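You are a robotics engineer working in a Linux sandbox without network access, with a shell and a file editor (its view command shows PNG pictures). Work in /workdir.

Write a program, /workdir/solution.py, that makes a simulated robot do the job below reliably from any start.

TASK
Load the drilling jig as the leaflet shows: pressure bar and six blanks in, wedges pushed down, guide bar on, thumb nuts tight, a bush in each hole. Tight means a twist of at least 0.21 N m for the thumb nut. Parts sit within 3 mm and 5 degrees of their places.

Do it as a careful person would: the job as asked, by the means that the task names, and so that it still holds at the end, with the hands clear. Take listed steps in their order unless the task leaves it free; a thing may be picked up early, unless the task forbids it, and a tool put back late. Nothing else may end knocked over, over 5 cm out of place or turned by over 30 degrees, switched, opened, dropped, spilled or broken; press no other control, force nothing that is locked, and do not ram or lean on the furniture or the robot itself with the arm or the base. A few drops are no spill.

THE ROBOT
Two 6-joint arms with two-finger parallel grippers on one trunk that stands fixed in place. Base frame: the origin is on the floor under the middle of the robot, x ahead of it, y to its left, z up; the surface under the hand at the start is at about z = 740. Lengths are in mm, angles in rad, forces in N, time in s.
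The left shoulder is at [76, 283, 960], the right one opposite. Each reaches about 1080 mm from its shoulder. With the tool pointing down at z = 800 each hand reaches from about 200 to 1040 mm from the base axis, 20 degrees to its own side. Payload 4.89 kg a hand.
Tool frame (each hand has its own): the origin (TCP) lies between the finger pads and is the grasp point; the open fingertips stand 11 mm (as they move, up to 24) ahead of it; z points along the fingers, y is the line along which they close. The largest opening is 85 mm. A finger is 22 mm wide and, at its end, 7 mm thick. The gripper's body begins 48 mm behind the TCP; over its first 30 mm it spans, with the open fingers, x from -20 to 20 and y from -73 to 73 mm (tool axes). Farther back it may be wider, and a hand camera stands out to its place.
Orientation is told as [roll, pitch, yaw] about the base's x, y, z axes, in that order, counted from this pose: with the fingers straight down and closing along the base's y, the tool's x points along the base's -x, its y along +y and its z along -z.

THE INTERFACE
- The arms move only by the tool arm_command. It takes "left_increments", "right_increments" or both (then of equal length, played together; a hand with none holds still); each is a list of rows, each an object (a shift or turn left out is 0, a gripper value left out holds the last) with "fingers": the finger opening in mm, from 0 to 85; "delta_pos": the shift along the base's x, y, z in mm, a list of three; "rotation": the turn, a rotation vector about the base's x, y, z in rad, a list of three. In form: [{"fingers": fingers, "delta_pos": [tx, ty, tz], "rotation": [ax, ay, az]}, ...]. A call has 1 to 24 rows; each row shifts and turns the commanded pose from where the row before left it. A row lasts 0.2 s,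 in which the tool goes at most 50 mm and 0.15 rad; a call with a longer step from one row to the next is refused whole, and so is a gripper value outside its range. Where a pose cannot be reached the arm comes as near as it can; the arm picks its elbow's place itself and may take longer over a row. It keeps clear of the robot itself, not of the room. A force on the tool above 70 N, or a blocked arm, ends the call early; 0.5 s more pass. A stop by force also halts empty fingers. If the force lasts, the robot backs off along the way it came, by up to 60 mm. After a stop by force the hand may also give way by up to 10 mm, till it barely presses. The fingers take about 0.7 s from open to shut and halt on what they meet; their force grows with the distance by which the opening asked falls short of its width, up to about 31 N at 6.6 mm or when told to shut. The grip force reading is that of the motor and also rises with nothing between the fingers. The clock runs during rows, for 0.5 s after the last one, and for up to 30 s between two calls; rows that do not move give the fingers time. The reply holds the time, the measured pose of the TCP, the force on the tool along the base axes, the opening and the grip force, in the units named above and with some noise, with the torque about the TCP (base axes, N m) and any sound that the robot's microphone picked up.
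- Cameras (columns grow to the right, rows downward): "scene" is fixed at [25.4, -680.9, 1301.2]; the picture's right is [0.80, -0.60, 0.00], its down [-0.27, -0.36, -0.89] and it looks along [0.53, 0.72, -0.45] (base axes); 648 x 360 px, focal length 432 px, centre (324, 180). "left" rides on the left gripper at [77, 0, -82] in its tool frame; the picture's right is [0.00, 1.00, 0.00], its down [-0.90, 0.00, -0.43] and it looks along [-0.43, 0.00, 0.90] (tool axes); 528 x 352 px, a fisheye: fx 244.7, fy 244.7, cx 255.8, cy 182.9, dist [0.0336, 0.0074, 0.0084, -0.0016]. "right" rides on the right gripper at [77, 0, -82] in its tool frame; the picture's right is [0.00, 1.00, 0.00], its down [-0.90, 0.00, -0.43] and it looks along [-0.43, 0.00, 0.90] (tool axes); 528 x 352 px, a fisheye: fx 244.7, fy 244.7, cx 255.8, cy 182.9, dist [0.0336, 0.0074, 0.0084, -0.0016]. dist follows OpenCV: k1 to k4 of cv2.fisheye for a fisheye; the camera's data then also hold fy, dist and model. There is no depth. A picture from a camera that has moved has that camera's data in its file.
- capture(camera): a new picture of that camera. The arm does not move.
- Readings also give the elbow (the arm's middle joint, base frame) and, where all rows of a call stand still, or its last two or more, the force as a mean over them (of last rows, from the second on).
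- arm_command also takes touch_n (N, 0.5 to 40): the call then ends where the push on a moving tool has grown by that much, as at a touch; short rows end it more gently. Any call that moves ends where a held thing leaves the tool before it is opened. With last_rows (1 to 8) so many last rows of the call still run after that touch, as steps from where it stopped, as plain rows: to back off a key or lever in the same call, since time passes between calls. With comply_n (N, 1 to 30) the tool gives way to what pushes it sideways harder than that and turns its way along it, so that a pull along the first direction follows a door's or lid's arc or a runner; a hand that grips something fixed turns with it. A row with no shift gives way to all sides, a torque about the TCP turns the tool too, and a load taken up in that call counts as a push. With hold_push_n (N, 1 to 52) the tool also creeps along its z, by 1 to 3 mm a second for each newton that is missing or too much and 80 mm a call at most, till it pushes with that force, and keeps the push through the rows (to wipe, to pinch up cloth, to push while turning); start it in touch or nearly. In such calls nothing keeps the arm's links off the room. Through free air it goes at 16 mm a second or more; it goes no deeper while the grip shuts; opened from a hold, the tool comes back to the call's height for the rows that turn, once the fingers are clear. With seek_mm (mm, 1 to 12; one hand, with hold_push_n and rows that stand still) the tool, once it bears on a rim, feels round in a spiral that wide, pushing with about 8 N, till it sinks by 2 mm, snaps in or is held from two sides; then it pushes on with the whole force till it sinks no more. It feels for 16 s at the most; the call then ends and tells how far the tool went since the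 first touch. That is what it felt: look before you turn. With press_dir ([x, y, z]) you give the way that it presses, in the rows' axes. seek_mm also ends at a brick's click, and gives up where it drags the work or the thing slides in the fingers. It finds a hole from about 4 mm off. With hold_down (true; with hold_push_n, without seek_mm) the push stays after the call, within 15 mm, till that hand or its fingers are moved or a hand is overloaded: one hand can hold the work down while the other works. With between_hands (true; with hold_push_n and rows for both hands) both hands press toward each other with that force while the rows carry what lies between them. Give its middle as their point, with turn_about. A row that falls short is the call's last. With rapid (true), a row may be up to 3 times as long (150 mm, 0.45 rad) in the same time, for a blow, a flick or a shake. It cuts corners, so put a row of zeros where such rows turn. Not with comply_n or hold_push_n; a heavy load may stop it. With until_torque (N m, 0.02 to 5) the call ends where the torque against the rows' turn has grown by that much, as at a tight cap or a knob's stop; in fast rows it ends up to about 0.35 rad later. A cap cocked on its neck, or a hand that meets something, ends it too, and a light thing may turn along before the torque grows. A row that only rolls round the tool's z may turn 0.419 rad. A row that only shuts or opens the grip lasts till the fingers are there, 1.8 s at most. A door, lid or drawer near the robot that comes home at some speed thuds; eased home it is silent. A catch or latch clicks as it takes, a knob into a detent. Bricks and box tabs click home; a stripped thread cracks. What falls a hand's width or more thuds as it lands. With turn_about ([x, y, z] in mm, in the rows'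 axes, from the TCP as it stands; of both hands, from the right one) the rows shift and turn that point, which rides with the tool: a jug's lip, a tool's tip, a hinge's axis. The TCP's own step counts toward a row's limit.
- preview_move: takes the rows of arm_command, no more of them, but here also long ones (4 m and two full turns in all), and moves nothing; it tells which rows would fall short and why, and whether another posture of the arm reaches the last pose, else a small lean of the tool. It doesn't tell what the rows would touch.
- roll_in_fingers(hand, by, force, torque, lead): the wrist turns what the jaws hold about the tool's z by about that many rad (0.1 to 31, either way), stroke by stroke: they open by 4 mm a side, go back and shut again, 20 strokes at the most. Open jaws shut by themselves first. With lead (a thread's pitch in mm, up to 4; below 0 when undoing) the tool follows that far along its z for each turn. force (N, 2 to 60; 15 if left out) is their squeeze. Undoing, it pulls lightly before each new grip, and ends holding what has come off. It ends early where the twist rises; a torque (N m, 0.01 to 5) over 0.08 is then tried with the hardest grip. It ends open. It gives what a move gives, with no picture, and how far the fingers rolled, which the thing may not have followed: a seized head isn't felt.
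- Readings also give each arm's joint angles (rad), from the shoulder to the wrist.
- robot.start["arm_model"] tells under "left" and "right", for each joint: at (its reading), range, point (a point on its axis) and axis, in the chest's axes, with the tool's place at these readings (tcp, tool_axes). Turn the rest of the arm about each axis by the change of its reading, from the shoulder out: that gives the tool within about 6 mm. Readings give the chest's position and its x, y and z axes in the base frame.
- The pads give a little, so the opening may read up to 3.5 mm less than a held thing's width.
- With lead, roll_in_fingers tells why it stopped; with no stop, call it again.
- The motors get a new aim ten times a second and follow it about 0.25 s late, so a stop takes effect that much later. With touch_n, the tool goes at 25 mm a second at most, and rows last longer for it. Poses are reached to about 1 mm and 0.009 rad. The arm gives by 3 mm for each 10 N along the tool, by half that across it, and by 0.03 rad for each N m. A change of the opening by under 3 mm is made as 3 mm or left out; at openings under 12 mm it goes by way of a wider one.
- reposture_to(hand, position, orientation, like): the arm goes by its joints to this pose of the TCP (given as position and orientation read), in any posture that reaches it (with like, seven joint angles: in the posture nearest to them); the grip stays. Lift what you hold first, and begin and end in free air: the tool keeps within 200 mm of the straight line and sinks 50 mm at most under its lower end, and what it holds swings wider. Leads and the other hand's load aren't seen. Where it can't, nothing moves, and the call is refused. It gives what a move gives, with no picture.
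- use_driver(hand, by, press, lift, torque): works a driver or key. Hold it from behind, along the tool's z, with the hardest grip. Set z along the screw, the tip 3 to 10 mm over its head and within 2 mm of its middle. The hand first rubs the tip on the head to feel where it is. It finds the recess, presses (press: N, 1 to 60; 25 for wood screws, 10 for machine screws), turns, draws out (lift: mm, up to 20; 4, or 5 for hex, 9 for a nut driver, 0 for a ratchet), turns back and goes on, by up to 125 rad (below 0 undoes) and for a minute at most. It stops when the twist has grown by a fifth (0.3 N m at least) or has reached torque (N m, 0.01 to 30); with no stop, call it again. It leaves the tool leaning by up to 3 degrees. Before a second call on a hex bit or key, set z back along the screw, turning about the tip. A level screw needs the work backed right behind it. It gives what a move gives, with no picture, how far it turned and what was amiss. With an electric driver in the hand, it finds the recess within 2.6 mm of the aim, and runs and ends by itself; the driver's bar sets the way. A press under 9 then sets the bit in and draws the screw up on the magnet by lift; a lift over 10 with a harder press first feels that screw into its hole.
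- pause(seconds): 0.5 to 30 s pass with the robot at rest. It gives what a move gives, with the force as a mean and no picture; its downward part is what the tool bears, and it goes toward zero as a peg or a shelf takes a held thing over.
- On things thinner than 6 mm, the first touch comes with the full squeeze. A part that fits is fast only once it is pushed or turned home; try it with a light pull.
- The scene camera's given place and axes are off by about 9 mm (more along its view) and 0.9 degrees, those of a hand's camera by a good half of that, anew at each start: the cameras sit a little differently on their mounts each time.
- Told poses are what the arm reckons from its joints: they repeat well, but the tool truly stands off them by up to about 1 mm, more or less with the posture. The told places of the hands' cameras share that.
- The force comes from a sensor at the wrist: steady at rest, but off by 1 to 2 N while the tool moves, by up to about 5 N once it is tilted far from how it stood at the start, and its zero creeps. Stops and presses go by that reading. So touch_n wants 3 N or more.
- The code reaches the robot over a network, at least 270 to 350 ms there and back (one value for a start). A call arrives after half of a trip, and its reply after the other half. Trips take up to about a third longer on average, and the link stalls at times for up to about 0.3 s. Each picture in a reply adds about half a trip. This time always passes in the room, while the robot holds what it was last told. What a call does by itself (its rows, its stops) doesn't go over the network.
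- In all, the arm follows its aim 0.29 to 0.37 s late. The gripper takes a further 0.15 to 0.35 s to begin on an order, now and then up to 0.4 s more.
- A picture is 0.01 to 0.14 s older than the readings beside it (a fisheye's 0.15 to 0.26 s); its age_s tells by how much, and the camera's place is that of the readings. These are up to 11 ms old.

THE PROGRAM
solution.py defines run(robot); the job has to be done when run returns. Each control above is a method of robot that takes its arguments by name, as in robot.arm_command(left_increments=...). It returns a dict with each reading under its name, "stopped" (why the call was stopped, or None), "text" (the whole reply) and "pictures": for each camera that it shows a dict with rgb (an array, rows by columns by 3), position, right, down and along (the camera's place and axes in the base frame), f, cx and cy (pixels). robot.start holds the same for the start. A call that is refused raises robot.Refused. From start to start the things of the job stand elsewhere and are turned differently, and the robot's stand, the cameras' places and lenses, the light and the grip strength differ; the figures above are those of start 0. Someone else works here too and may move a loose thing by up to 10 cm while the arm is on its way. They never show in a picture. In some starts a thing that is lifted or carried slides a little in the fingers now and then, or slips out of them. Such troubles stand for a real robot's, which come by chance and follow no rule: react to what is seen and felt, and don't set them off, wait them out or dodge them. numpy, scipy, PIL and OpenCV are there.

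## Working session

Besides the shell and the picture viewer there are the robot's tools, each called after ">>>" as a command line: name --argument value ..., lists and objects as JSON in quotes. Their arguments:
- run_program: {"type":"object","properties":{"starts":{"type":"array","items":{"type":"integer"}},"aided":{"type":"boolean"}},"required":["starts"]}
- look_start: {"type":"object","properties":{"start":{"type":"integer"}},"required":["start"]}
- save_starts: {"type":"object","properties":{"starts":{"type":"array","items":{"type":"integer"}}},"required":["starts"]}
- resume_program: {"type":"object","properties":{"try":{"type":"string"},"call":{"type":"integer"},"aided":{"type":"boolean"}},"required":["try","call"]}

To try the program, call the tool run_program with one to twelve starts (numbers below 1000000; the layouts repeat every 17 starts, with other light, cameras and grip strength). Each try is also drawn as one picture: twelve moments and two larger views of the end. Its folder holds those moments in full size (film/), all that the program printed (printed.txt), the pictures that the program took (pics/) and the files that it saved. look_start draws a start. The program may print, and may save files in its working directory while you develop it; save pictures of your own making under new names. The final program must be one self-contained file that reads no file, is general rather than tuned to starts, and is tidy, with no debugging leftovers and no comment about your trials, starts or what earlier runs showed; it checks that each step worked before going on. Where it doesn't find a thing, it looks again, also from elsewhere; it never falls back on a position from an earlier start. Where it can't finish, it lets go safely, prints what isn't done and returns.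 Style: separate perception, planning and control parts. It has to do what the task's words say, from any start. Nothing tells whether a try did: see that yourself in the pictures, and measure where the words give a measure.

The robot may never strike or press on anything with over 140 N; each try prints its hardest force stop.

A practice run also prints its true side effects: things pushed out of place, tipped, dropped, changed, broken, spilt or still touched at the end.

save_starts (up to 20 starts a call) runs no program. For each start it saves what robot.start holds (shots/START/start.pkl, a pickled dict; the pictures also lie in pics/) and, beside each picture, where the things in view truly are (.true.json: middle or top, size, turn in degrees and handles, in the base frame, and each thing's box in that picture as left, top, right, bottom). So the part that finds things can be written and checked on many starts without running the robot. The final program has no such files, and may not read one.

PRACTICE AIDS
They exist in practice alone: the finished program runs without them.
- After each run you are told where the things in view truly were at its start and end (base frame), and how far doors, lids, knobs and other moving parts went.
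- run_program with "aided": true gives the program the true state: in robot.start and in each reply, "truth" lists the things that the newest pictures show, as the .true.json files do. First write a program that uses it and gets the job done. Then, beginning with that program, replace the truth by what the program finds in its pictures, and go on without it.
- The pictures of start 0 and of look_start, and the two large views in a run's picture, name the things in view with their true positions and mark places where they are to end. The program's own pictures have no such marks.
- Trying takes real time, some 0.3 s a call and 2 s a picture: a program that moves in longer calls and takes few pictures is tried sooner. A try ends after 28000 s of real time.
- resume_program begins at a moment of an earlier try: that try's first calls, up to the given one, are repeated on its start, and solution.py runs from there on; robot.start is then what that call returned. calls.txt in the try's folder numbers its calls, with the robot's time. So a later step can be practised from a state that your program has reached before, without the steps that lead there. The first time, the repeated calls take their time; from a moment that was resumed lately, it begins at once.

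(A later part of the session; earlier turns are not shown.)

```bash
cd /workdir; cat src/3_views.py
```

```text
# ======================================================================================
# Perception: pictures, and shapes fitted to their edges
# ======================================================================================

SCATTER = np.vstack([np.zeros(12), np.random.default_rng(0).normal(size=(1500, 12))])


def told_pose(picture):
    axes = np.array([picture["right"], picture["down"], picture["along"]]).T
    return frame(Rotation.from_matrix(axes).as_matrix(), picture["position"])


def sample(image, pixels, interpolation=cv2.INTER_LINEAR):
    pixels = pixels.astype(np.float32)
    return cv2.remap(image, pixels[..., 0], pixels[..., 1], interpolation)


def level_grid(area, pitch, height):
    xs, ys = np.meshgrid(*(np.arange(low, high, pitch) for low, high in area))
    return np.dstack([xs, ys, np.full(xs.shape, height)])


def edge_field(image, floor):
    """Edges as vectors of the doubled angle: about 1 long where the slope is well over `floor`."""
    across, down = (np.atleast_3d(cv2.Scharr(image, cv2.CV_32F, *order)) / 32 for order in ((1, 0), (0, 1)))
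    xx, yy, xy = ((a * b).mean(2) for a, b in ((across, across), (down, down), (across, down)))
    return np.dstack([xx - yy, 2 * xy]) / (xx + yy + floor ** 2)[..., None]


def doubled(normals):
    x, y = normals[..., 0], normals[..., 1]
    return np.stack([x * x - y * y, 2 * x * y], -1)


class Camera:
    """A hand's camera: where it is told to sit on the tool, and how far it truly sits off that."""

    def __init__(self, picture, tool):
        self.mount = inverse(tool) @ told_pose(picture)
        self.error = np.eye(4)
        self.calibrated = False
        self.bench_tint = None


class View:
    """One picture of a hand's fisheye camera."""

    def __init__(self, picture, camera, opening):
        self.camera, self.opening, self.told = camera, opening, told_pose(picture)
        self.tool = self.told @ inverse(camera.mount)
        self.focal = np.array([picture["f"], picture["fy"]])
        self.centre = np.array([picture["cx"], picture["cy"]]) - 0.5
        self.bend = np.r_[1, picture["dist"]][::-1]
        self.rgb = picture["rgb"]
        self.image = cv2.GaussianBlur(self.rgb.astype(np.float32) / 255, (0, 0), 0.7)
        self.light, self.colours = self.image ** 2.2, {}
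        self.mask_hand()

    @property
    def pose(self):
        return self.told @ self.camera.error

    def pixels(self, points):
        """Where points of the camera's frame show."""
        off_axis = np.hypot(points[..., 0], points[..., 1]) + 1e-9
        angle = np.minimum(np.arctan2(off_axis, points[..., 2]), 1.6)
        reach = angle * np.polyval(self.bend, angle ** 2) / off_axis
        return points[..., :2] * reach[..., None] * self.focal + self.centre

    def project(self, points):
        return self.pixels(carry(inverse(self.pose), points))

    def silhouette(self, shape, pose):
        """The pixels that a shape covers."""
        mask, relative = np.zeros(self.rgb.shape[:2], np.uint8), inverse(self.pose) @ pose
        for low, high, _ in shape.solids:
            points = carry(relative, np.linspace(low, high, 5).reshape(-1, 3))
            cv2.fillConvexPoly(mask, cv2.convexHull(np.rint(self.pixels(points)).astype(np.int32)), 1)
        return mask

    def besides(self, bodies):
        """The pixels that show the room, less these bodies."""
        return np.prod([self.clear] + [1 - self.silhouette(body.shape, body.pose) for body in bodies], 0, np.uint8)

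    def mask_hand(self):
        """Marks the pixels that show the room, not the hand or the lens's rim."""
        hand = self.silhouette(fingers(round(self.opening)), self.tool)
        margin = 5 if self.camera.calibrated else 20
        rows, columns = np.indices(hand.shape)
        clear = ((cv2.distanceTransform(1 - hand, cv2.DIST_L2, 3) > margin)
                 & (np.hypot(columns - self.centre[0], rows - self.centre[1]) < 255))
        self.clear = np.pad(clear[4:-4, 4:-4], 4).astype(np.uint8)

    def shows(self, pixels):
        columns, rows = np.clip(np.rint(pixels), 0, np.array(self.clear.shape[::-1]) - 1).astype(int).T
        return self.clear[rows, columns] > 0

    @cached_property
    def grain(self):
        """The slope that grain and texture give in this picture."""
        slope = np.hypot(*np.gradient(self.image.mean(2)))
        return max(float(np.median(slope[self.clear > 0])), 0.002)

    @cached_property
    def edges(self):
        return edge_field(self.image, 3 * self.grain)

    @cached_property
    def tints(self):
        """Redness, blueness and brightness of each pixel, as logarithms over those of the bench."""
        red, green, blue = np.moveaxis(np.log(self.image + 0.03), 2, 0)
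        tints = np.dstack([red - green, blue - green, (red + green + blue) / 3])
        spots = self.project(level_grid(BENCH, 10, TABLE).reshape(-1, 3))
        seen = sample(tints, spots[None, self.shows(spots)])[0]
        if self.camera.bench_tint is None:
            self.camera.bench_tint = np.median(seen[:, :2], axis=0)
        bench = seen[np.argsort(np.linalg.norm(seen[:, :2] - self.camera.bench_tint, axis=1))[:len(seen) // 4 + 1]]
        return (tints - np.r_[self.camera.bench_tint, np.median(bench[:, 2])]).astype(np.float32)

    def coloured(self, colour):
        """How surely each pixel has this colour."""
        if colour not in self.colours:
            low, high = np.array(colour, np.float32).T
            inside = np.minimum(self.tints - low, high - self.tints) / np.float32((0.08, 0.08, 0.15))
            self.colours[colour] = np.clip(inside.min(2) + 0.5, 0, 1)
        return self.colours[colour]

    def colour_edges(self, colour):
        return edge_field(self.coloured(colour), 0.08)

    def unhidden(self, shape, relative, points, others):
        """Which points of a shape, posed relative to the camera, the picture shows."""
        in_camera = carry(relative, points)
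        seen = self.shows(self.pixels(in_camera))
        for blocker, pose in [(shape, relative)] + [(body.shape, inverse(self.pose) @ body.pose) for body in others]:
            back = inverse(pose)
            seen[seen] = ~blocker.hides(carry(back, in_camera[seen]), back[:3, 3])
        return seen

    def outline(self, shape, relative, others):
        """The edge points of a shape that show, their normals in the picture, and their weights."""
        points, directions, face_a, face_b, smooth = shape.edges
        eye = inverse(relative)[:3, 3]
        front_a, front_b = (face[:, :3] @ eye > face[:, 3] for face in (face_a, face_b))
        chosen = np.flatnonzero(np.where(smooth, front_a ^ front_b, front_a | front_b))
        chosen = chosen[self.unhidden(shape, relative, points[chosen], others)]
        points = points[chosen]
        steps = (self.pixels(carry(relative, points + shape.step * directions[chosen]))
                 - self.pixels(carry(relative, points)))
        return points, unit(steps[:, ::-1] * (-1, 1)), np.minimum(np.linalg.norm(steps, axis=1) / 3, 1)

    def surface(self, shape, relative, others):
        """Some points of a shape's faces that show, more of them where these face the camera."""
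        points, normals = shape.skin
        facing = (unit(inverse(relative)[:3, 3] - points) * normals).sum(1)
        points = points[facing > np.linspace(0.1, 1, 7)[np.arange(len(points)) % 7]]
        points = points[::1 + len(points) // 120]
        return points[self.unhidden(shape, relative, points, others)]

    def nearest_edges(self, pixels, normals, reach):
        """How far along its normal each pixel's nearest clear edge lies, and how clear that is."""
        offsets = np.arange(-reach - 1, reach + 1.01, 0.5)
        along = normals[:, None, ::-1] * (1, -1)
        lines = pixels[:, None] + normals[:, None] * offsets[:, None]
        profiles = sum(sample(self.light, lines + side * along, cv2.INTER_CUBIC) for side in (-1, 0, 1)) / 3
        slopes = np.linalg.norm(profiles[:, 2:] - profiles[:, :-2], axis=2) / np.sqrt(3)
        before, slope, after, offsets = slopes[:, :-2], slopes[:, 1:-1], slopes[:, 2:], offsets[2:-2]
        tone = np.maximum(profiles[:, 2:-2].mean(2), 0.02) ** 0.55
        clarity = np.minimum(slope / (2.2 * tone * 8 * self.grain), 1)
        merit = (slope >= before) * (slope > after) * (clarity > 0.2) * clarity
        best = np.arange(len(pixels)), (merit * np.exp(-(offsets / reach) ** 2)).argmax(1)
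        fraction = (before - after)[best] / np.minimum((before - 2 * slope + after)[best], -1e-9)
        return offsets[best[1]] + 0.25 * np.clip(fraction, -1, 1), merit[best]


class EdgeFit:
    """Fits a thing to the edges of some views.

    `relative(values, view)` gives its pose in the view's camera; `doubt` tells how far from zero
    each of the values may be expected to lie; `others` are the bodies that may hide it.
    """

    def __init__(self, kind, views, relative, doubt, others=()):
        self.kind, self.shape, self.views, self.relative, self.others = kind, kind.shape, views, relative, others
        self.doubt = np.array(doubt, float)
        self.steps = np.diag(self.doubt)[self.doubt > 0]
        self.state = np.zeros(len(self.steps))

    @property
    def values(self):
        return self.state @ self.steps

    def _outlines(self):
        for view in self.views:
            points, normals, weights = view.outline(self.shape, self.relative(self.values, view), self.others)
            if len(points) > 3:
                yield view, points, normals, weights

    def _motion(self, view, points):
        """Where the points show, and how that changes with the state."""
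        places = [view.pixels(carry(self.relative(self.values + 1e-3 * step, view), points))
                  for step in [0, *self.steps]]
        return places[0], (np.stack(places[1:], -1) - places[0][..., None]) * 1e3

    def _colour_shares(self, tries):
        """How much of the surface has the thing's colour, for each of these changes of the state."""
        shares = [np.zeros((len(tries), 1))]
        for view in self.views:
            points = view.surface(self.shape, self.relative(self.values, view), self.others)
            if len(points):
                pixels, motion = self._motion(view, points)
                shares.append(sample(view.coloured(self.kind.colour), pixels + np.moveaxis(motion @ tries.T, -1, 0)))
        return np.hstack(shares).mean(1)

    def search(self, spread=1.0):
        """Goes to the state, of many scattered about, that agrees best with edges and colour."""
        tries = SCATTER[:, :len(self.state)] * spread
        score, total = np.zeros(len(tries)), 1e-9
        for view, points, normals, weights in self._outlines():
            few = slice(None, None, 1 + len(points) // 150)
            pixels, motion = self._motion(view, points[few])
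            blur = np.clip(0.12 * spread * np.linalg.norm(motion, axis=(1, 2)).mean(), 0.5, 4)
            field = sample(cv2.GaussianBlur(view.edges, (0, 0), blur), pixels + np.moveaxis(motion @ tries.T, -1, 0))
            score += (field * doubled(normals[few])).sum(2) @ weights[few] * few.step
            total += weights.sum()
        score /= total
        if self.kind.plain:
            score += 0.6 * self._colour_shares(tries)
        self.state += tries[np.argmax(score - 0.004 * ((self.state + tries) ** 2).sum(1))]
        return self

    def refine(self, reaches=(3, 2, 1.5)):
        """Draws the outline onto the nearest edges, looking less far each time."""
        for reach in reaches:
            rows = []
            for view, points, normals, weights in self._outlines():
                pixels, motion = self._motion(view, points)
                offsets, clarity = view.nearest_edges(pixels, normals, reach)
                rows.append(((motion * normals[..., None]).sum(1), offsets, weights * clarity))
            if not rows:
                break
            slopes, offsets, weights = (np.concatenate(column) for column in zip(*rows))
            change = np.zeros(len(self.state))
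            for _ in range(4):
                weighted = slopes.T * weights / (1 + ((offsets - slopes @ change) / (0.25 * reach)) ** 2)
                change = np.linalg.solve(weighted @ slopes + np.eye(len(change)), weighted @ offsets - self.state)
            self.state += change
        return self

    def support(self):
        """How well the views bear out the fit, from 0 to 1."""
        agreement, total = 0.0, 2.0
        for view, points, normals, weights in self._outlines():
            pixels = view.pixels(carry(self.relative(self.values, view), points))
            fields = [view.edges, view.colour_edges(self.kind.colour)] if self.kind.plain else [view.edges]
            along = [(sample(field, pixels[None])[0] * doubled(normals)).sum(1) for field in fields]
            agreement += np.max(along, axis=0) @ weights
            total += weights.sum()
        share = self._colour_shares(np.zeros((1, len(self.state))))[0] if self.kind.plain else 1
        return float(agreement / total * min(0.3 + 1.4 * share, 1))
```

```bash
cd /workdir; cat src/4_finding.py
```

```text
# ======================================================================================
# Perception: finding the things
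# ======================================================================================

# The support from which a fit counts, from which it leaves no doubt, and that of a big thing in plain view.
SEEN, SURE, PLAIN = 0.25, 0.4, 0.65


def chart(views, area, pitch, height, colour, known):
    """The views, less the known bodies, laid on a level plane. What lies in it stays sharp."""
    grid = level_grid(area, pitch, height)
    layers, weights = np.zeros(grid.shape, np.float32), np.full(grid.shape[:2], 0.02, np.float32)
    for view in views:
        pixels, sight = view.project(grid), view.pose[:3, 3] - grid
        steepness = np.maximum(unit(sight)[..., 2], 0).astype(np.float32)
        weight = sample(view.besides(known), pixels, cv2.INTER_NEAREST) * steepness ** 4
        edges = edge_field(sample(view.image, pixels), 3 * view.grain)
        layers += np.dstack([edges, sample(view.coloured(colour), pixels)]) * weight[..., None]
        weights += weight
    return cv2.GaussianBlur(layers / weights[..., None], (0, 0), 0.7)


def stencil(shape, pose, pitch):
    """What a chart holds round a shape that lies at its middle."""
    half, fine = int(shape.radius / pitch) + 6, 4
    canvas = np.zeros(((2 * half + 1) * fine,) * 2, np.float32)
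    for low, high, style in shape.pieces:
        corners = (carry(pose, np.vstack([low, high]))[:, :2] / pitch + half + 0.5) * fine - 0.5
        if style != "hole" or abs(pose[2, 2]) > 0.9:
            cv2.fillConvexPoly(canvas, cv2.convexHull(np.rint(corners).astype(np.int32)), float(style != "hole"))
    inside = cv2.resize(canvas, None, fx=1 / fine, fy=1 / fine, interpolation=cv2.INTER_AREA)
    edges = edge_field(inside, 0.3)
    around = cv2.dilate(inside, np.ones((9, 9))) - cv2.dilate(inside, np.ones((3, 3)))
    return np.dstack([edges / np.linalg.norm(edges, axis=2).sum(), inside / inside.sum() - around / around.sum()]) / 2


def candidates(kind, rest, views, area, count, known):
    """The poses on the bench, within a half turn from this rest, in which the views look most like the kind."""
    sought = replace(kind, shape=kind.marks or kind.shape)
    corners = carry(sought.resting(rest), sought.shape.corners)
    reach = np.linalg.norm(corners[:, :2], axis=1).max()
    pitch, period = np.clip(reach / 40, 2, 4), kind.period if abs(rest[2, 2]) > 0.9 else np.pi
    layers = chart(views, area, pitch, corners[:, 2].max() - kind.sink, kind.colour, known)
    best, best_yaw = np.full(layers.shape[:2], -1.0), np.zeros(layers.shape[:2])
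    for yaw in np.arange(0, period + 1e-9, min(2.5 * pitch / reach, 0.4)):
        pattern = stencil(sought.shape, sought.resting(rest, yaw=yaw), pitch)
        padded = cv2.copyMakeBorder(layers, *[len(pattern) // 2] * 4, cv2.BORDER_CONSTANT)
        likeness = cv2.matchTemplate(padded, pattern, cv2.TM_CCORR)
        best_yaw[likeness > best] = yaw
        best = np.maximum(best, likeness)
    found = []
    for _ in range(count):
        _, score, _, (column, row) = cv2.minMaxLoc(best)
        x, y = area[0][0] + column * pitch, area[1][0] + row * pitch
        found.append(Body(kind, sought.resting(rest, x, y, best_yaw[row, column]), score))
        covered = (column, row) + 1.6 * (carry(found[-1].pose, sought.shape.corners)[:, :2] - (x, y)) / pitch
        cv2.fillConvexPoly(best, cv2.convexHull(np.rint(covered).astype(np.int32)), -1)
    return found


def find_fixture(kind, views, doubt, count=1, others=()):
    """The jig, the leaflet, the rack or the board, whichever way round it stands."""
    found = []
    for body in candidates(kind, UPRIGHT, views, BENCH, count, others):
        for start in (body, body.reversed()):
            fitted = fit_body(start, views, doubt, others)
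            found.append(Body(kind, fitted.pose, (body.score + 2 * fitted.score) / 3))
    return max(found, key=lambda body: body.score)


def fit_body(body, views, doubt, others=(), axes=np.eye(3)):
    """Fits a body that stands in the room. `doubt` is for its shifts along and turns about `axes`."""
    about = frame(axes, body.middle)
    fit = EdgeFit(body.kind, views, lambda values, view: inverse(view.pose) @ nudge(body.pose, values, about),
                  doubt, others).search().search(0.3).refine()
    return Body(body.kind, nudge(body.pose, fit.values, about), fit.support())


def calibrate(camera, far, close, jig):
    """Corrects a camera's place on its hand by its views of the jig; gives the jig as it sees it."""
    start = shift(z=TABLE - jig.pose[2, 3]) @ jig.pose

    def relative(values, view):
        return inverse(view.told @ twisted(values[6:])) @ start @ twisted(values[:6])

    fit = EdgeFit(JIG, far, relative, (8, 8, 0.3, 0.001, 0.001, 0.03, 5, 5, 8, 0.008, 0.008, 0.008))
    fit.search().search(0.4).refine((5, 3))
    fit.views = close
    fit.search(0.7).search(0.3).refine((6, 5, 4, 3))
    camera.error, camera.calibrated = twisted(fit.values[6:]), True
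    fit.views = far + close
    for view in fit.views:
        view.mask_hand()
    fit.refine((3, 2, 2, 1.5))
    camera.error = twisted(fit.values[6:])
    return Body(JIG, start @ twisted(fit.values[:6]), fit.support())


def fit_held(kind, held, view, others):
    """Fits a part between the pads, which let it slide and swing. Small changes are taken for noise."""
    pads = shift(z=fingertip(view.opening) - 8)

    def relative(values, view):
        return inverse(view.pose) @ view.tool @ nudge(held, values, pads)

    near = EdgeFit(kind, [view], relative, (0.25 + 2 * abs(view.tool[2, 0]), 0.25, 2, 0.004, 0.015, 0.004), others)
    wide = EdgeFit(kind, [view], relative, (3, 0.25, 4, 0.004, 0.06, 0.004), others)
    near.search(1.5).search(0.4).refine()
    wide.search(1.3).search(0.3).search(0.1).refine()
    fit = wide if wide.support() > 1.25 * near.support() + 0.08 else near
    clear = np.abs(fit.values) > (1, np.inf, 2.8, np.inf, 0.035, np.inf)
    return nudge(held, fit.values * clear, pads), fit.support()


def flat_doubt(kind, pose, shift_doubt):
    """The doubt of a thing on a level surface: it may be shifted, and turned if that shows."""
    shows_turn = kind.period > 0 or abs(pose[2, 2]) < 0.9
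    return shift_doubt, shift_doubt, 0, 0, 0, shows_turn * min(shift_doubt / kind.shape.radius, 0.25)


def overlaps(body, others):
    """Whether the middle of the body lies in one of the others, or the middle of one in it."""
    return any(min(other.distance(body.middle[None])[0], body.distance(other.middle[None])[0]) < 1 for other in others)


def patch_shares(bodies, views, others):
    """How well each body and the patches of its colour that it touches cover each other."""
    shares, weights = np.zeros(len(bodies)), np.ones(len(bodies))
    for view in views:
        shown = view.besides(others)
        for index, body in enumerate(bodies):
            own = (view.silhouette(body.shape, body.pose) & shown) > 0
            if own.any():
                _, labels = cv2.connectedComponents((view.coloured(body.kind.colour) > 0.5) & shown)
                patch = np.isin(labels, labels[own]) & (labels > 0)
                shares[index] += own.sum() * (own & patch).sum() / (own | patch).sum()
                weights[index] += own.sum()
    return shares / weights


def find_lying(kind, views, area, count, others):
    """About `count` things on the bench that look like the kind in any of its ways to lie, the surest first."""
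    seen = []
    for rest in [*kind.rests, *(turn(z=np.pi) @ rest for rest in kind.rests if abs(rest[2, 2]) < 0.9)]:
        for body in candidates(kind, rest, views, area, count + 2, others):
            if body.score > 0.2 and not overlaps(body, others):
                fitted = fit_body(body, views, flat_doubt(kind, body.pose, 2.5), others)
                seen.append(Body(kind, fitted.pose, (body.score + 2 * fitted.score) / 3))
    if kind is BUSH:  # the ends of wooden slats have much its colour and width
        for body, share in zip(seen, patch_shares(seen, views, others)):
            body.score *= min(share / 0.7, 1)
    found = []
    for body in sorted(seen, key=lambda body: -body.score):
        if body.score > 0.3 and not overlaps(body, found):
            found.append(body)
    return found


def find_racked(rack, views, others):
    """The blanks and wedges that stand in the rack's slots."""
    def standing(kind, x, y, neighbours):
        body = Body(kind, rack.pose @ shift(x, y, SLOT_FLOOR))
        return fit_body(body, views, (0.7, 0.7, 0, 0, 0, 0.01), [rack, *neighbours, *others])

    found = []
    for _ in range(2):
        found = [max((standing(kind, *slot, found[:i] + found[i + 1:]) for kind in (BLANK, WEDGE)),
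                     key=lambda body: body.score) for i, slot in enumerate(SLOTS)]
    return [body for body in found if body.score > 0.25]


class World:
    """What is known to stand on the bench, and how views change that."""

    def __init__(self):
        self.jig = self.leaflet = self.rack = self.board = None
        self.loose, self.seated = [], {}
        self.first_views, self.first_parts = [], []

    def bodies(self, *without):
        known = [self.jig, self.leaflet, self.rack, self.board, *self.loose, *self.seated.values()]
        return [body for body in known if body and body not in without]

    def lying(self, kind):
        return [part for part in self.loose if part.kind is kind]

    def stands_in(self, part, seat):
        return np.hypot(*carry(inverse(seat.pose(self.jig)), part.middle)[:2]) < 6

    def parts_for(self, seat):
        """The loose parts that may go into a seat: all of its kind, unless one stands in it already."""
        return [part for part in self.lying(seat.kind) if self.stands_in(part, seat)] or self.lying(seat.kind)

    def missing(self, kind):
        """How many parts of a kind are neither in the jig nor known to lie somewhere."""
        return sum(seat.kind is kind for seat in SEATS) - sum(body.kind is kind for body in self.bodies())

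    def racked(self, part):
        return part.upright and self.rack.distance(carry(part.pose, [(0, 0, 5)]))[0] < 0

    def find_parts(self, views):
        """Finds the parts as they are laid out, and keeps these views."""
        for kind in (BAR, GUIDE, NUT, BUSH):
            self.loose += find_lying(kind, views, BENCH, self.missing(kind), self.bodies())[:self.missing(kind)]
        self.first_views, self.first_parts = views, [replace(part) for part in self.loose]

    def is_foreign(self, body):
        """Whether this is something that lay here all along while all parts of its kind lay well away."""
        own = [part for part in self.first_parts if part.kind is body.kind and part.score > SURE]
        points = carry(body.pose, body.shape.cloud)
        if (len(own) < sum(seat.kind is body.kind for seat in SEATS)
                or any(part.distance(points).min() < 30 for part in own)):
            return False
        earlier = fit_body(body, self.first_views, flat_doubt(body.kind, body.pose, 1.5), [self.jig, self.leaflet])
        return earlier.score > 0.55 * body.score

    def find_again(self, kind, views, area, checked=False):
        """Forgets where the parts of a kind lay on an area of the bench, and finds them in the views."""
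        (x0, x1), (y0, y1) = area
        for part in self.lying(kind):
            if x0 < part.middle[0] < x1 and y0 < part.middle[1] < y1 and not self.racked(part):
                self.loose.remove(part)
        found = find_lying(kind, views, area, self.missing(kind) + 2, self.bodies())
        for body in self.find_in_seat(kind, views) + self.find_in_rack(kind, views) + found:
            if self.missing(kind) and not overlaps(body, self.loose) and not self.is_foreign(body):
                self.loose.append(replace(body, checked=checked))

    def find_in_rack(self, kind, views):
        found = find_racked(self.rack, views, [self.jig]) if kind in (BLANK, WEDGE) else []
        return [body for body in found if body.kind is kind and body.score > SURE]

    def fit_in_seat(self, seat, pose, views):
        """Fits a part that stands in a seat at about this pose. Round a hole or stud, its height shows well."""
        spin = 0.25 if seat.kind is NUT else 0.005
        doubt = (0.3, 0.3, 3, 0.004, 0.004, spin) if seat.kind in (NUT, BUSH) else (0.7, 1.5, 0.7, 0.015, 0.01, spin)
        return fit_body(Body(seat.kind, pose), views, doubt, self.bodies(self.seated.get(seat)), self.jig.pose[:3, :3])

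    def find_in_seat(self, kind, views):
        """The part, if any, that stands at some height in the next free seat of its kind."""
        for seat in SEATS:
            if seat.kind is kind and seat not in self.seated and self.missing(kind):
                best = max((self.fit_in_seat(seat, shift(z=height) @ seat.pose(self.jig), views)
                            for height in np.arange(0, seat.mouth, 4)), key=lambda body: body.score)
                return [best] if best.score > (SURE if kind in (NUT, BUSH) else PLAIN) else []
        return []

    def refit_jig(self, view, *in_hand):
        """Finds the jig, or the guide bar on it, as this camera sees it from here; the rest goes along."""
        mark = self.seated.get(GUIDE_SEAT, self.jig)
        seen = fit_body(mark, [view], (1, 1, 0.5, 0, 0, 0.003), self.bodies(mark) + list(in_hand))
        if seen.score > SEEN:
            change = seen.pose @ np.linalg.inv(mark.pose)
            for body in (self.jig, *self.seated.values()):
                body.pose = change @ body.pose

    def refit_part(self, part, views):
        """Finds a loose part anew, near where it was. Tells whether it is there."""
        doubt = (1.5, 1.5, 0.5, 0.006, 0.006, 0.02) if self.racked(part) else flat_doubt(part.kind, part.pose, 2)
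        seen = fit_body(part, views, doubt, self.bodies(part))
        if seen.score > SEEN:
            part.pose, part.score = seen.pose, seen.score
        return seen.score > SEEN

    def shows_seated(self, seat, views):
        """Whether the views show a part at its seat."""
        part = self.seated[seat]
        seen = self.fit_in_seat(seat, part.pose, views)
        x, y, z = seen.middle - part.middle
        bare = seat is GUIDE_SEAT and NUT_SEATS[0] not in self.seated
        return seen.score > (PLAIN if bare else SEEN) and np.hypot(x, y) < 4 and abs(z) < 2.8
```

```bash
cd /workdir; cat src/5_planning.py src/6_control.py
```

```text
# ======================================================================================
# Planning
# ======================================================================================

DOWN = np.diag([-1.0, 1.0, -1.0, 1.0])  # the tool, pointing down and closing along the base's y
AMPLE = 25.0                            # room beyond this is not measured
STEP, SWING = 40.0, 0.14                # the longest shift and turn of a row
CROSSING = TABLE + STUD_TOP + 38        # a load at this height passes over everything


def pointing(position, yaw=0.0, lean=(0.0, 0.0)):
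    """A pose of the tool: pointing down, yawed, and then leant about the base's x and y."""
    return shift(*position) @ turn(*lean) @ turn(z=yaw) @ DOWN


def slant(tool):
    return angle_between(tool[:3, 2], (0, 0, -1))


class Reach:
    """What one arm can reach, and where its wrist then lies."""

    def __init__(self, base):
        self.base, self.side = base, np.sign(base[1])

    def wrist(self, tool):
        """The wrist's frame: x along its link toward the elbow, y square to the arm's plane."""
        centre = carry(tool, (0, 0, -242))
        x, y = (centre - self.base)[:2]
        bearing = np.arctan2(y, x) + self.side * np.arcsin(min(134 / np.hypot(x, y), 1))
        across = np.array([-np.sin(bearing), np.cos(bearing), 0])
        link = unit(np.cross(across, tool[:3, 2]))
        return frame(np.c_[link, across, np.cross(link, across)], centre)

    def roll(self, tool):
        """The angle of the last joint."""
        x, y, _ = self.wrist(tool)[:3, 0] @ tool[:3, :3]
        return np.arctan2(y, x)

    def can(self, tool, slack=0.0):
        """Whether the arm reaches a pose with something to spare; `slack` gives some of that up."""
        stretch = np.linalg.norm(carry(self.wrist(tool), (100, 134 * self.side, 0)) - self.base)
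        return 185 - 2 * slack < stretch < 805 + slack and abs(self.roll(tool)) < 2.7 + slack / 30

    def coordinates(self, tool):
        """Place, yaw and lean of a pose, with the yaw counted the way that the wrist turns."""
        lean = unit(np.cross((0, 0, -1), tool[:3, 2])) * slant(tool)
        level, across = turn(*-lean) @ tool @ DOWN, self.wrist(tool)[:3, 1]
        bearing = np.arctan2(-across[0], across[1])
        return np.r_[tool[:3, 3], bearing + wrap(np.arctan2(level[1, 0], level[0, 0]) - bearing), lean[:2]]

    def between(self, start, end, step=STEP):
        """Poses, a row apart, from after `start` up to `end`."""
        a, b = self.coordinates(start), self.coordinates(end)
        rows = max(np.linalg.norm(b[:3] - a[:3]) / step, (abs(b[3] - a[3]) + np.linalg.norm(b[4:] - a[4:])) / SWING)
        return [pointing(c[:3], c[3], c[4:]) for c in np.linspace(a, b, int(rows) + 2)[1:]]


def room(points, bodies):
    """How much room some points have to the bodies."""
    least, low, high = AMPLE, points.min(0), points.max(0)
    for body in bodies:
        if np.linalg.norm(body.middle - np.clip(body.middle, low, high)) > body.shape.radius + least:
            continue
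        local = carry(inverse(body.pose), points)
        local = local[(np.abs(local - body.shape.middle) < body.shape.size / 2 + least).all(1)]
        if len(local):
            least = min(least, body.shape.distance(local).min())
    return least


def hand_room(reach, tool, opening, bodies, every=1):
    """The room of the hand (or of every so many of its points); less where its shape is known less well."""
    tips = carry(tool, fingers(round(opening)).cloud[::every])
    rest = np.vstack([carry(tool, PALM.cloud[::every]), carry(reach.wrist(tool), WRIST.cloud[::every])])
    return min(room(tips, bodies), room(rest, bodies) - 5, rest[:, 2].min() - TABLE - 10)


def lowest(tool, opening):
    return carry(tool, fingers(round(opening)).corners)[:, 2].min()


def is_free(reach, tool, opening, bodies, load=None):
    """Whether the hand, and the points of a load in the tool's frame, are well clear of everything."""
    if lowest(tool, opening) < TABLE + 45 or hand_room(reach, tool, opening, bodies) < 12:
        return False
    points = None if load is None else carry(tool, load)
    return points is None or (points[:, 2].min() > TABLE + 40 and room(points, bodies) > 15)


def route(reach, start, goal, opening, bodies, load=None):
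    """The corners of a way that goes straight up, across as low as is clear, and straight down."""
    for height in np.arange(min(start[2, 3], goal[2, 3]), TABLE + 550, 12):
        up, over = (shift(z=max(height - pose[2, 3], 0)) @ pose for pose in (start, goal))
        way = [up, over, *reach.between(up, over, 25)]
        if all(reach.can(pose, slack=8) and is_free(reach, pose, opening, bodies, load) for pose in way):
            return [up, over, goal]
    raise Trouble("there is no clear way")


def looks_at(reach, mount, target, distance, attitudes, bodies):
    """Free poses, one for each yaw and lean that allows it, whose camera has the target in sight."""
    poses = []
    for yaw, *lean in attitudes:
        tool = pointing((0, 0, 0), yaw, lean)
        tool[:3, 3] = target - carry(tool, mount[:3, 3] + distance * np.array([-0.26, 0, 0.966]))
        if reach.can(tool) and is_free(reach, tool, 85, bodies):
            poses.append(tool)
    return poses


def in_sight(tool, opening, camera, bodies):
    """Whether a camera at that pose sees the place that lies between the fingertips at this pose of the tool."""
    ends = carry(tool, [(0, 0, fingertip(opening) - 4)]), camera[:3, 3]
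    return not any(body.shape.hides(*(carry(inverse(body.pose), end) for end in ends))[0] for body in bodies)


X, Y, Z = np.eye(3)

# A hold closes along `axis` of the part on a width; the fingertips pass the `anchor` by one of the
# `depths`; the tool comes from the part's `side` and is leant round the axis by one of the `leans` (degrees).
Hold = namedtuple("Hold", "axis width anchor depths leans cost side", defaults=[Z])
# A grip has the tool at a pose in the part's frame, leaning by some angle from the part's own axis.
Grip = namedtuple("Grip", "tool width lean cost")


def askew_holds(shape):
    """Holds on a round part that lies on its side, for where the hand has no room to stand square to it.

    Each either holds the part or turns it square to the fingers.
    """
    for angle in np.arange(16) * np.pi / 8:
        across, _, axis = turn(y=angle)[:3, :3].T
        extent = shape.corners @ axis
        ends = np.array([shape.corners[np.abs(extent - end) < 0.3].mean(0) for end in (extent.min(), extent.max())])
        for anchor in (ends.mean(0) + offset * across for offset in (0, 6, -6)):
            off_middle = np.abs((ends - anchor) @ across).max()
            if off_middle < 9.5:
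                yield Hold(axis, np.ptp(extent), anchor, (2, 0), (0, 20, -20), 2 + off_middle / 6, Y)


SLANTS = (0, *(side * lean for lean in (8, 15, 21, 26, 31, 38, 45, 52) for side in (1, -1)))
SIDEWAYS, ROUND = (90, -90, 77, -77), (135, -135, 180, 128, -128, 142, -142)
HOLDS = {
    BAR: [Hold(Y, 18, (x, 0, 40), (6, 2), (0,), abs(x + 12) / 40) for x in (-12, 0, 40, -40, 70, -70)]
         + [Hold(Z, 50, (x, 0, 25), (6,), (0, 180), 2, Y) for x in (0, 40, -40)],
    BLANK: [Hold(Y, 23, (x, 0, 108), (6, 1, -2), SLANTS, abs(x) / 4) for x in (0, 3, -3)]
           + [Hold(X, 15, (0, y, 108), (5, 1), SLANTS, 0.8 + abs(y) / 4) for y in (0, 3, -3)]
           + [Hold(axis, width, (0, 0, z), (5,), (90, -90), 1) for axis, width in ((X, 15), (Y, 23)) for z in (60, 95)],
    WEDGE: [Hold(X, 25, (0, y, 69), (5, 1, -2), SLANTS, abs(y) / 4) for y in (0, 3, -3)]
           + [Hold(Y, 14.8, (0, 0, 69), (5, 1), SLANTS, 1.5), Hold(X, 25, (0, 0, 55), (4,), (87, -87), 1),
              Hold(Y, 13.5, (0, 0, 55), (5,), (90, -90), 1.5)],
    GUIDE: [Hold(Y, 30, (x, 0, 8), (5.5, 2), (0,), abs(x) / 25) for x in (0, 17, -17, 34, -34, 55, -55)],
    NUT: [Hold(Y, 29.7, (0, 0, 10), (5, 1, -2), SLANTS + SIDEWAYS + ROUND, 0)]
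         + [Hold(carry(turn(z=yaw), Y), 31.5, (0, 0, 10), (1, -2), SLANTS, 2) for yaw in (0.26, -0.26)],
    BUSH: [Hold(X, 18, (0, 0, 20.5), (3.4, 1.5), SLANTS + SIDEWAYS + ROUND, 0),
           Hold(X, 18, (0, 0, 17), (0, -1.5), SLANTS[1:], 0.1),
           Hold(X, 12, (0, 0, 8), (1,), (135, -135, 142, -142), 2), *askew_holds(BUSH.shape)],
}


@lru_cache(maxsize=None)
def grips(kind):
    """All the ways to grip a kind, the better ones first."""
    found = []
    for hold in HOLDS[kind]:
        for depth, lean in itertools.product(hold.depths, np.radians(hold.leans)):
            along = carry(turn(*hold.axis * lean), -hold.side)
            axes = np.c_[np.cross(hold.axis, along), hold.axis, along]
            tool = frame(axes, hold.anchor + along * (depth - fingertip(hold.width)))
            cost = hold.cost + 0.15 * (hold.depths[0] - depth) + 0.5 * (lean != 0) + 0.3 * min(abs(lean), 1)
            found.append(Grip(tool, hold.width, slant(tool), cost))
    return sorted(found, key=lambda grip: grip.cost)


@lru_cache(maxsize=None)
def likenesses(kind):
    """The turns of a part in its own frame that change nothing."""
    spins = [turn(z=angle) for angle in np.arange(0, 2 * np.pi - 1e-6, kind.period or np.pi / 18)]
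    if kind in (BAR, BLANK, GUIDE):
        spins += [nudge(spin, (0, 0, 0, np.pi, 0, 0), shift(*kind.shape.middle)) for spin in spins]
    return spins


# A stance is a pose of the part (one of its likenesses) for the grip, and an opening that has room there.
Stance = namedtuple("Stance", "pose opening cost")
Move = namedtuple("Move", "grip pick place")


def best_stance(reach, mount, kind, pose, grip, bodies, gaps, least_room, yaw=None):
    """The best way to have the hand, opened by one of the gaps, round a part at this pose."""
    best, lift = Stance(None, None, np.inf), shift(z=CROSSING - carry(pose, kind.shape.corners)[:, 2].min())
    for likeness in likenesses(kind):
        tool = pose @ likeness @ grip.tool
        if (tool[2, 2] > -0.6 or abs(tool[2, 1]) > 0.24 or lowest(tool, grip.width) < TABLE + 1
                or not (reach.can(tool) and reach.can(lift @ tool))
                or hand_room(reach, tool, grip.width + gaps[-1], bodies, every=17) < least_room):
            continue
        cost = 0.5 * slant(tool) ** 2 + 0.05 * abs(reach.roll(tool))
        if yaw is not None:
            cost += 0.05 * abs(reach.coordinates(tool)[3] - yaw)
        if not in_sight(tool, grip.width, shift(z=50) @ tool @ mount, bodies):
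            cost += 1.0
        for gap in gaps:
            if cost + 0.1 * (gaps[0] - gap) < best.cost:
                beside = hand_room(reach, shift(z=4) @ tool, grip.width + gap, bodies)
                total = cost + 0.1 * (gaps[0] - gap) + 3 / (1 + max(beside - least_room, 0)) ** 1.2
                if total < best.cost and hand_room(reach, tool, grip.width + gap, bodies) >= least_room:
                    best = Stance(pose @ likeness, grip.width + gap, total)
    return best


def plan_move(reach, mount, part, bodies, goals, most_lean=np.pi):
    """The best move of a part to one of the goals, or None."""
    best, least = None, np.inf
    for grip in grips(part.kind):
        if grip.cost >= least:
            break
        if grip.lean > most_lean:
            continue
        pick = best_stance(reach, mount, part.kind, part.pose, grip, bodies, (14, 10, 7), 1.5)
        if grip.cost + pick.cost < least:
            yaw = reach.coordinates(pick.pose @ grip.tool)[3]
            for goal in goals:
                place = best_stance(reach, mount, part.kind, goal, grip, bodies, (10, 7, 4.5), 0.2, yaw)
                if grip.cost + pick.cost + place.cost < least:
                    best, least = Move(grip, pick, place), grip.cost + pick.cost + place.cost
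    return best


def hemmed_in(reaches, mount, part, world):
    """Whether no hand will get at a part from above, once the parts that come before it are in the jig."""
    before = list(itertools.takewhile(lambda seat: seat.kind is not part.kind, SEATS))
    bodies = [body for body in world.bodies(part) if all(seat.kind is not body.kind for seat in before)]
    bodies += [Body(seat.kind, seat.pose(world.jig)) for seat in before]
    return all(best_stance(reach, mount, part.kind, part.pose, grip, bodies, (10,), 3).pose is None
               for grip in grips(part.kind) if grip.lean < 0.1 for reach in reaches)


def free_spot(reach, part, bodies):
    """An open place for a part on this arm's side; farther out if the hand will have to lean there."""
    area = (420, 650) if part.upright else (530, 680), (-480, 0) if reach.side < 0 else (-100, 320)
    spots = level_grid(area, 20, TABLE + 5).reshape(-1, 3)
    space = np.minimum(np.min([body.distance(spots) for body in bodies], axis=0), part.shape.radius + 130)
    return spots[np.argmax(space - 0.05 * np.linalg.norm(spots - part.middle, axis=1)), :2]


def plan_setting_down(reach, mount, part, bodies):
    """A move to an open place, which stands the part up as far as one move can; or None."""
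    x, y = free_spot(reach, part, bodies)
    for rest in sorted(part.kind.rests + (ON_Y_FACE,) * (part.kind is BUSH), key=lambda rest: -rest[2, 2]):
        drop = 0 if part.upright or rest is UPRIGHT else 3
        goals = [part.kind.resting(rest, x, y, yaw, TABLE + drop) for yaw in np.arange(8) * np.pi / 4]
        goals = [goal for goal in goals if room(carry(goal, part.shape.cloud), bodies) > 8]
        move = plan_move(reach, mount, part, bodies, goals[:1] if part.kind.period == 0 and rest is UPRIGHT else goals)
        if move:
            return move
    return None


def plan_drag(reach, mount, part, bodies):
    """A move that slides a bar by one of its ends to where it can be gripped near its middle; or None."""
    usual = [grip for grip in grips(part.kind) if grip.cost < 1.5 and (part.pose @ grip.tool)[2, 2] < -0.9]
    if part.kind not in (BAR, GUIDE) or not usual:
        return None
    ends = [usual[0]._replace(tool=shift(x=side * offset) @ usual[0].tool)
            for offset in np.arange(60, part.shape.size[0] / 2, 15) for side in (1, -1)]
    picks = [(best_stance(reach, mount, part.kind, part.pose, grip, bodies, (14, 10, 7), 1.5), grip) for grip in ends]
    pick, end = min(picks, key=lambda pair: pair[0].cost)
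    if pick.pose is None:
        return None
    tool, points = pick.pose @ end.tool, carry(part.pose, part.shape.cloud)
    least = min(room(points, bodies), 5) - 1
    for length, angle in itertools.product((30, 50, 70, 100, 130), np.arange(24) * np.pi / 12):
        way = [shift(step * np.cos(angle), step * np.sin(angle)) for step in np.arange(length, 0, -10)]
        goal = way[0] @ pick.pose
        if (all(reach.can(step @ tool) and room(carry(step, points), bodies) > least
                and hand_room(reach, step @ tool, pick.opening, bodies) > 1 for step in way)
                and any(best_stance(reach, mount, part.kind, goal, grip, bodies, (14,), 5).pose is not None
                        for grip in usual)):
            return Move(end, pick, pick._replace(pose=goal))
    return None


def hover_over(reach, tool, opening, bodies):
    """The lowest pose over a grip at which the hand may arrive without feeling its way."""
    for height in range(45, 250, 10):
        if hand_room(reach, shift(z=height) @ tool, opening, bodies) >= 8:
            break
    return shift(z=height) @ tool


def plan_poke(reach, jig, point, quarters, bodies):
    """The roomiest pose, square to the jig, that has the shut fingertips at a point."""
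    def merit(tool):
        return 100 * reach.can(tool) + hand_room(reach, tool, 0, bodies) - abs(reach.roll(tool))

    return max((frame((jig.pose @ turn(z=quarter * np.pi / 2) @ DOWN)[:3, :3], point + (0, 0, fingertip(0)))
                for quarter in quarters), key=merit)


# ======================================================================================
# Control
# ======================================================================================

GIVE = 0.33  # how far the arm gives for each newton along the tool


class Arm:
    """One arm with its hand and camera. `aim` is the pose that it was last told to take."""

    def __init__(self, robot, name):
        self.robot, self.name = robot, name
        self.read(robot.start)
        self.aim, self.checks = self.pose, np.ones(6)
        self.reach = Reach(np.add(robot.start["arm_model"][name]["point"][0], robot.start["chest position"]))
        self.camera = Camera(robot.start["pictures"][name], self.pose)
        self.home = pointing((480, 400 * self.reach.side, TABLE + 340))
        self.part, self.held, self.width = None, None, None

    def read(self, reply):
        axes = Rotation.from_euler("xyz", reply[f"{self.name}_orientation"]).as_matrix()
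        self.pose = frame(axes, reply[f"{self.name}_position"]) @ DOWN
        self.force, self.opening = np.array(reply[f"{self.name}_ft_force"]), reply[f"{self.name}_grip_width"]
        return reply

    def call(self, control, **arguments):
        try:
            return getattr(self.robot, control)(**arguments)
        except self.robot.Refused as refusal:
            raise Trouble(f"{control} was refused: {refusal}") from refusal

    def forget_aim(self, axes=slice(None)):
        """After a stop or a move of the robot's own making, the aim is about where the tool is."""
        self.checks[axes] = 0
        self.aim = nudge(self.aim, self._lag() * (self.checks == 0), shift(*self.aim[:3, 3]))

    def _lag(self):
        return np.r_[self.pose[:3, 3] - self.aim[:3, 3], rotation_vector(self.pose[:3, :3] @ self.aim[:3, :3].T)]

    def _check_aim(self):
        """At rest in free air the tool stands at its aim but for a small error, which is averaged out."""
        self.checks = np.minimum(self.checks + 1, 5)
        self.aim = nudge(self.aim, self._lag() / self.checks, shift(*self.aim[:3, 3]))

    def play(self, poses, opening=None, **options):
        """Takes the aim through the poses, a row for each. Tells why it stopped, if it did."""
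        for first in range(0, len(poses), 24):
            rows, aim = [], self.aim
            for pose in poses[first:first + 24]:
                rows.append({"delta_pos": (pose[:3, 3] - aim[:3, 3]).tolist(),
                             "rotation": rotation_vector(pose[:3, :3] @ aim[:3, :3].T).tolist()})
                aim = pose
            if opening is not None:
                rows[0]["fingers"] = float(opening)
            stopped = self.read(self.call("arm_command", **{f"{self.name}_increments": rows}, **options))["stopped"]
            self.aim = aim
            if stopped:
                return stopped
        return None

    def go(self, *corners, opening=None, step=STEP):
        """Moves through free air and comes to rest."""
        poses = []
        for start, end in zip((self.aim, *corners), corners):
            if not np.allclose(start, end, atol=1e-4):
                poses += self.reach.between(start, end, step) + [end]
        stopped = self.play(poses + [corners[-1]] * 2, opening)
        if stopped or np.linalg.norm(self._lag()[:3]) > 12:
            self.forget_aim()
            raise Trouble(f"the {self.name} arm did not arrive: {stopped}")
        self._check_aim()
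        self.check_hold()

    def rise(self, height, step=STEP):
        self.go(shift(z=height) @ self.aim, step=step)

    def feel(self, goal, touch=5, step=5):
        """Goes straight to the goal, or till it touches. Tells whether it touched."""
        way = np.abs(unit(goal[:3, 3] - self.aim[:3, 3]))
        stopped = self.play(self.reach.between(self.aim, goal, step), touch_n=touch)
        if stopped:
            self.forget_aim(np.flatnonzero(way > 0.2))
        self.check_hold()
        return bool(stopped)

    def lift(self, height):
        """Lifts what the hand holds. Tells whether that came free."""
        if self.feel(shift(z=height) @ self.aim, touch=20):
            return False
        self.go(self.aim)
        return True

    def press(self, force):
        """Presses down on what the tool touches. Tells whether that came to bear the force."""
        for _ in range(6):
            goal = shift(z=-GIVE * (force + 1 - self.force[2])) @ self.aim
            self.play(self.reach.between(self.aim, goal, 2) + [goal] * 3)
            if self.force[2] > force - 2:
                return True
        return False

    def seek(self, width):
        """Feels round on a rim for its hole. Tells whether what the hand holds is then caught in that."""
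        stopped = self.play([self.aim] * 3, hold_push_n=8, seek_mm=width)
        self.forget_aim()
        self.check_hold()
        return "sank" in (stopped or "") or self.is_caught()

    def is_caught(self):
        """Takes the load off the tool, and feels whether it is held from two sides."""
        place = self.pose
        self.aim = shift(*-GIVE * self.force * (0.5, 0.5, 1)) @ place
        self.play([place] * 3)
        return all(self.feel(shift(y=side) @ place, step=1) for side in (4.5, -4.5))

    def rub(self, poses):
        """Goes through the poses at whatever height makes it push down lightly."""
        self.play([self.aim] * 2 + poses + [poses[-1]] * 3, hold_push_n=4)
        self.forget_aim([2])
        self.check_hold()

    def set_fingers(self, opening):
        self.play([self.aim], opening)

    def take(self, part, held, width):
        """Shuts the fingers on a part that lies at `held` in the tool's frame."""
        self.set_fingers(0)
        self.part, self.held, self.width = part, held, width
        self.check_hold()

    def holds(self):
        return -4 < self.opening - self.width < 3

    def check_hold(self):
        if self.part and not self.holds():
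            raise Trouble(f"the {self.name} hand does not hold the {self.part.kind.name} as it should")

    def let_go(self, opening):
        part, self.part = self.part, None
        part.pose = self.pose @ self.held
        self.set_fingers(opening)
        return part

    def screw(self, torque, lead):
        """Turns on what lies between the fingers. Tells whether the twist rose to the torque."""
        reply = self.read(self.call("roll_in_fingers", hand=self.name, by=31, force=15, lead=lead, torque=torque))
        self.forget_aim()
        if self.opening < self.width - 4:
            raise Trouble(f"the {self.name} hand has nothing to turn")
        return "twist" in (reply["stopped"] or "")

    def look(self):
        return View(self.call("capture", camera=self.name)["pictures"][self.name], self.camera, self.opening)
```

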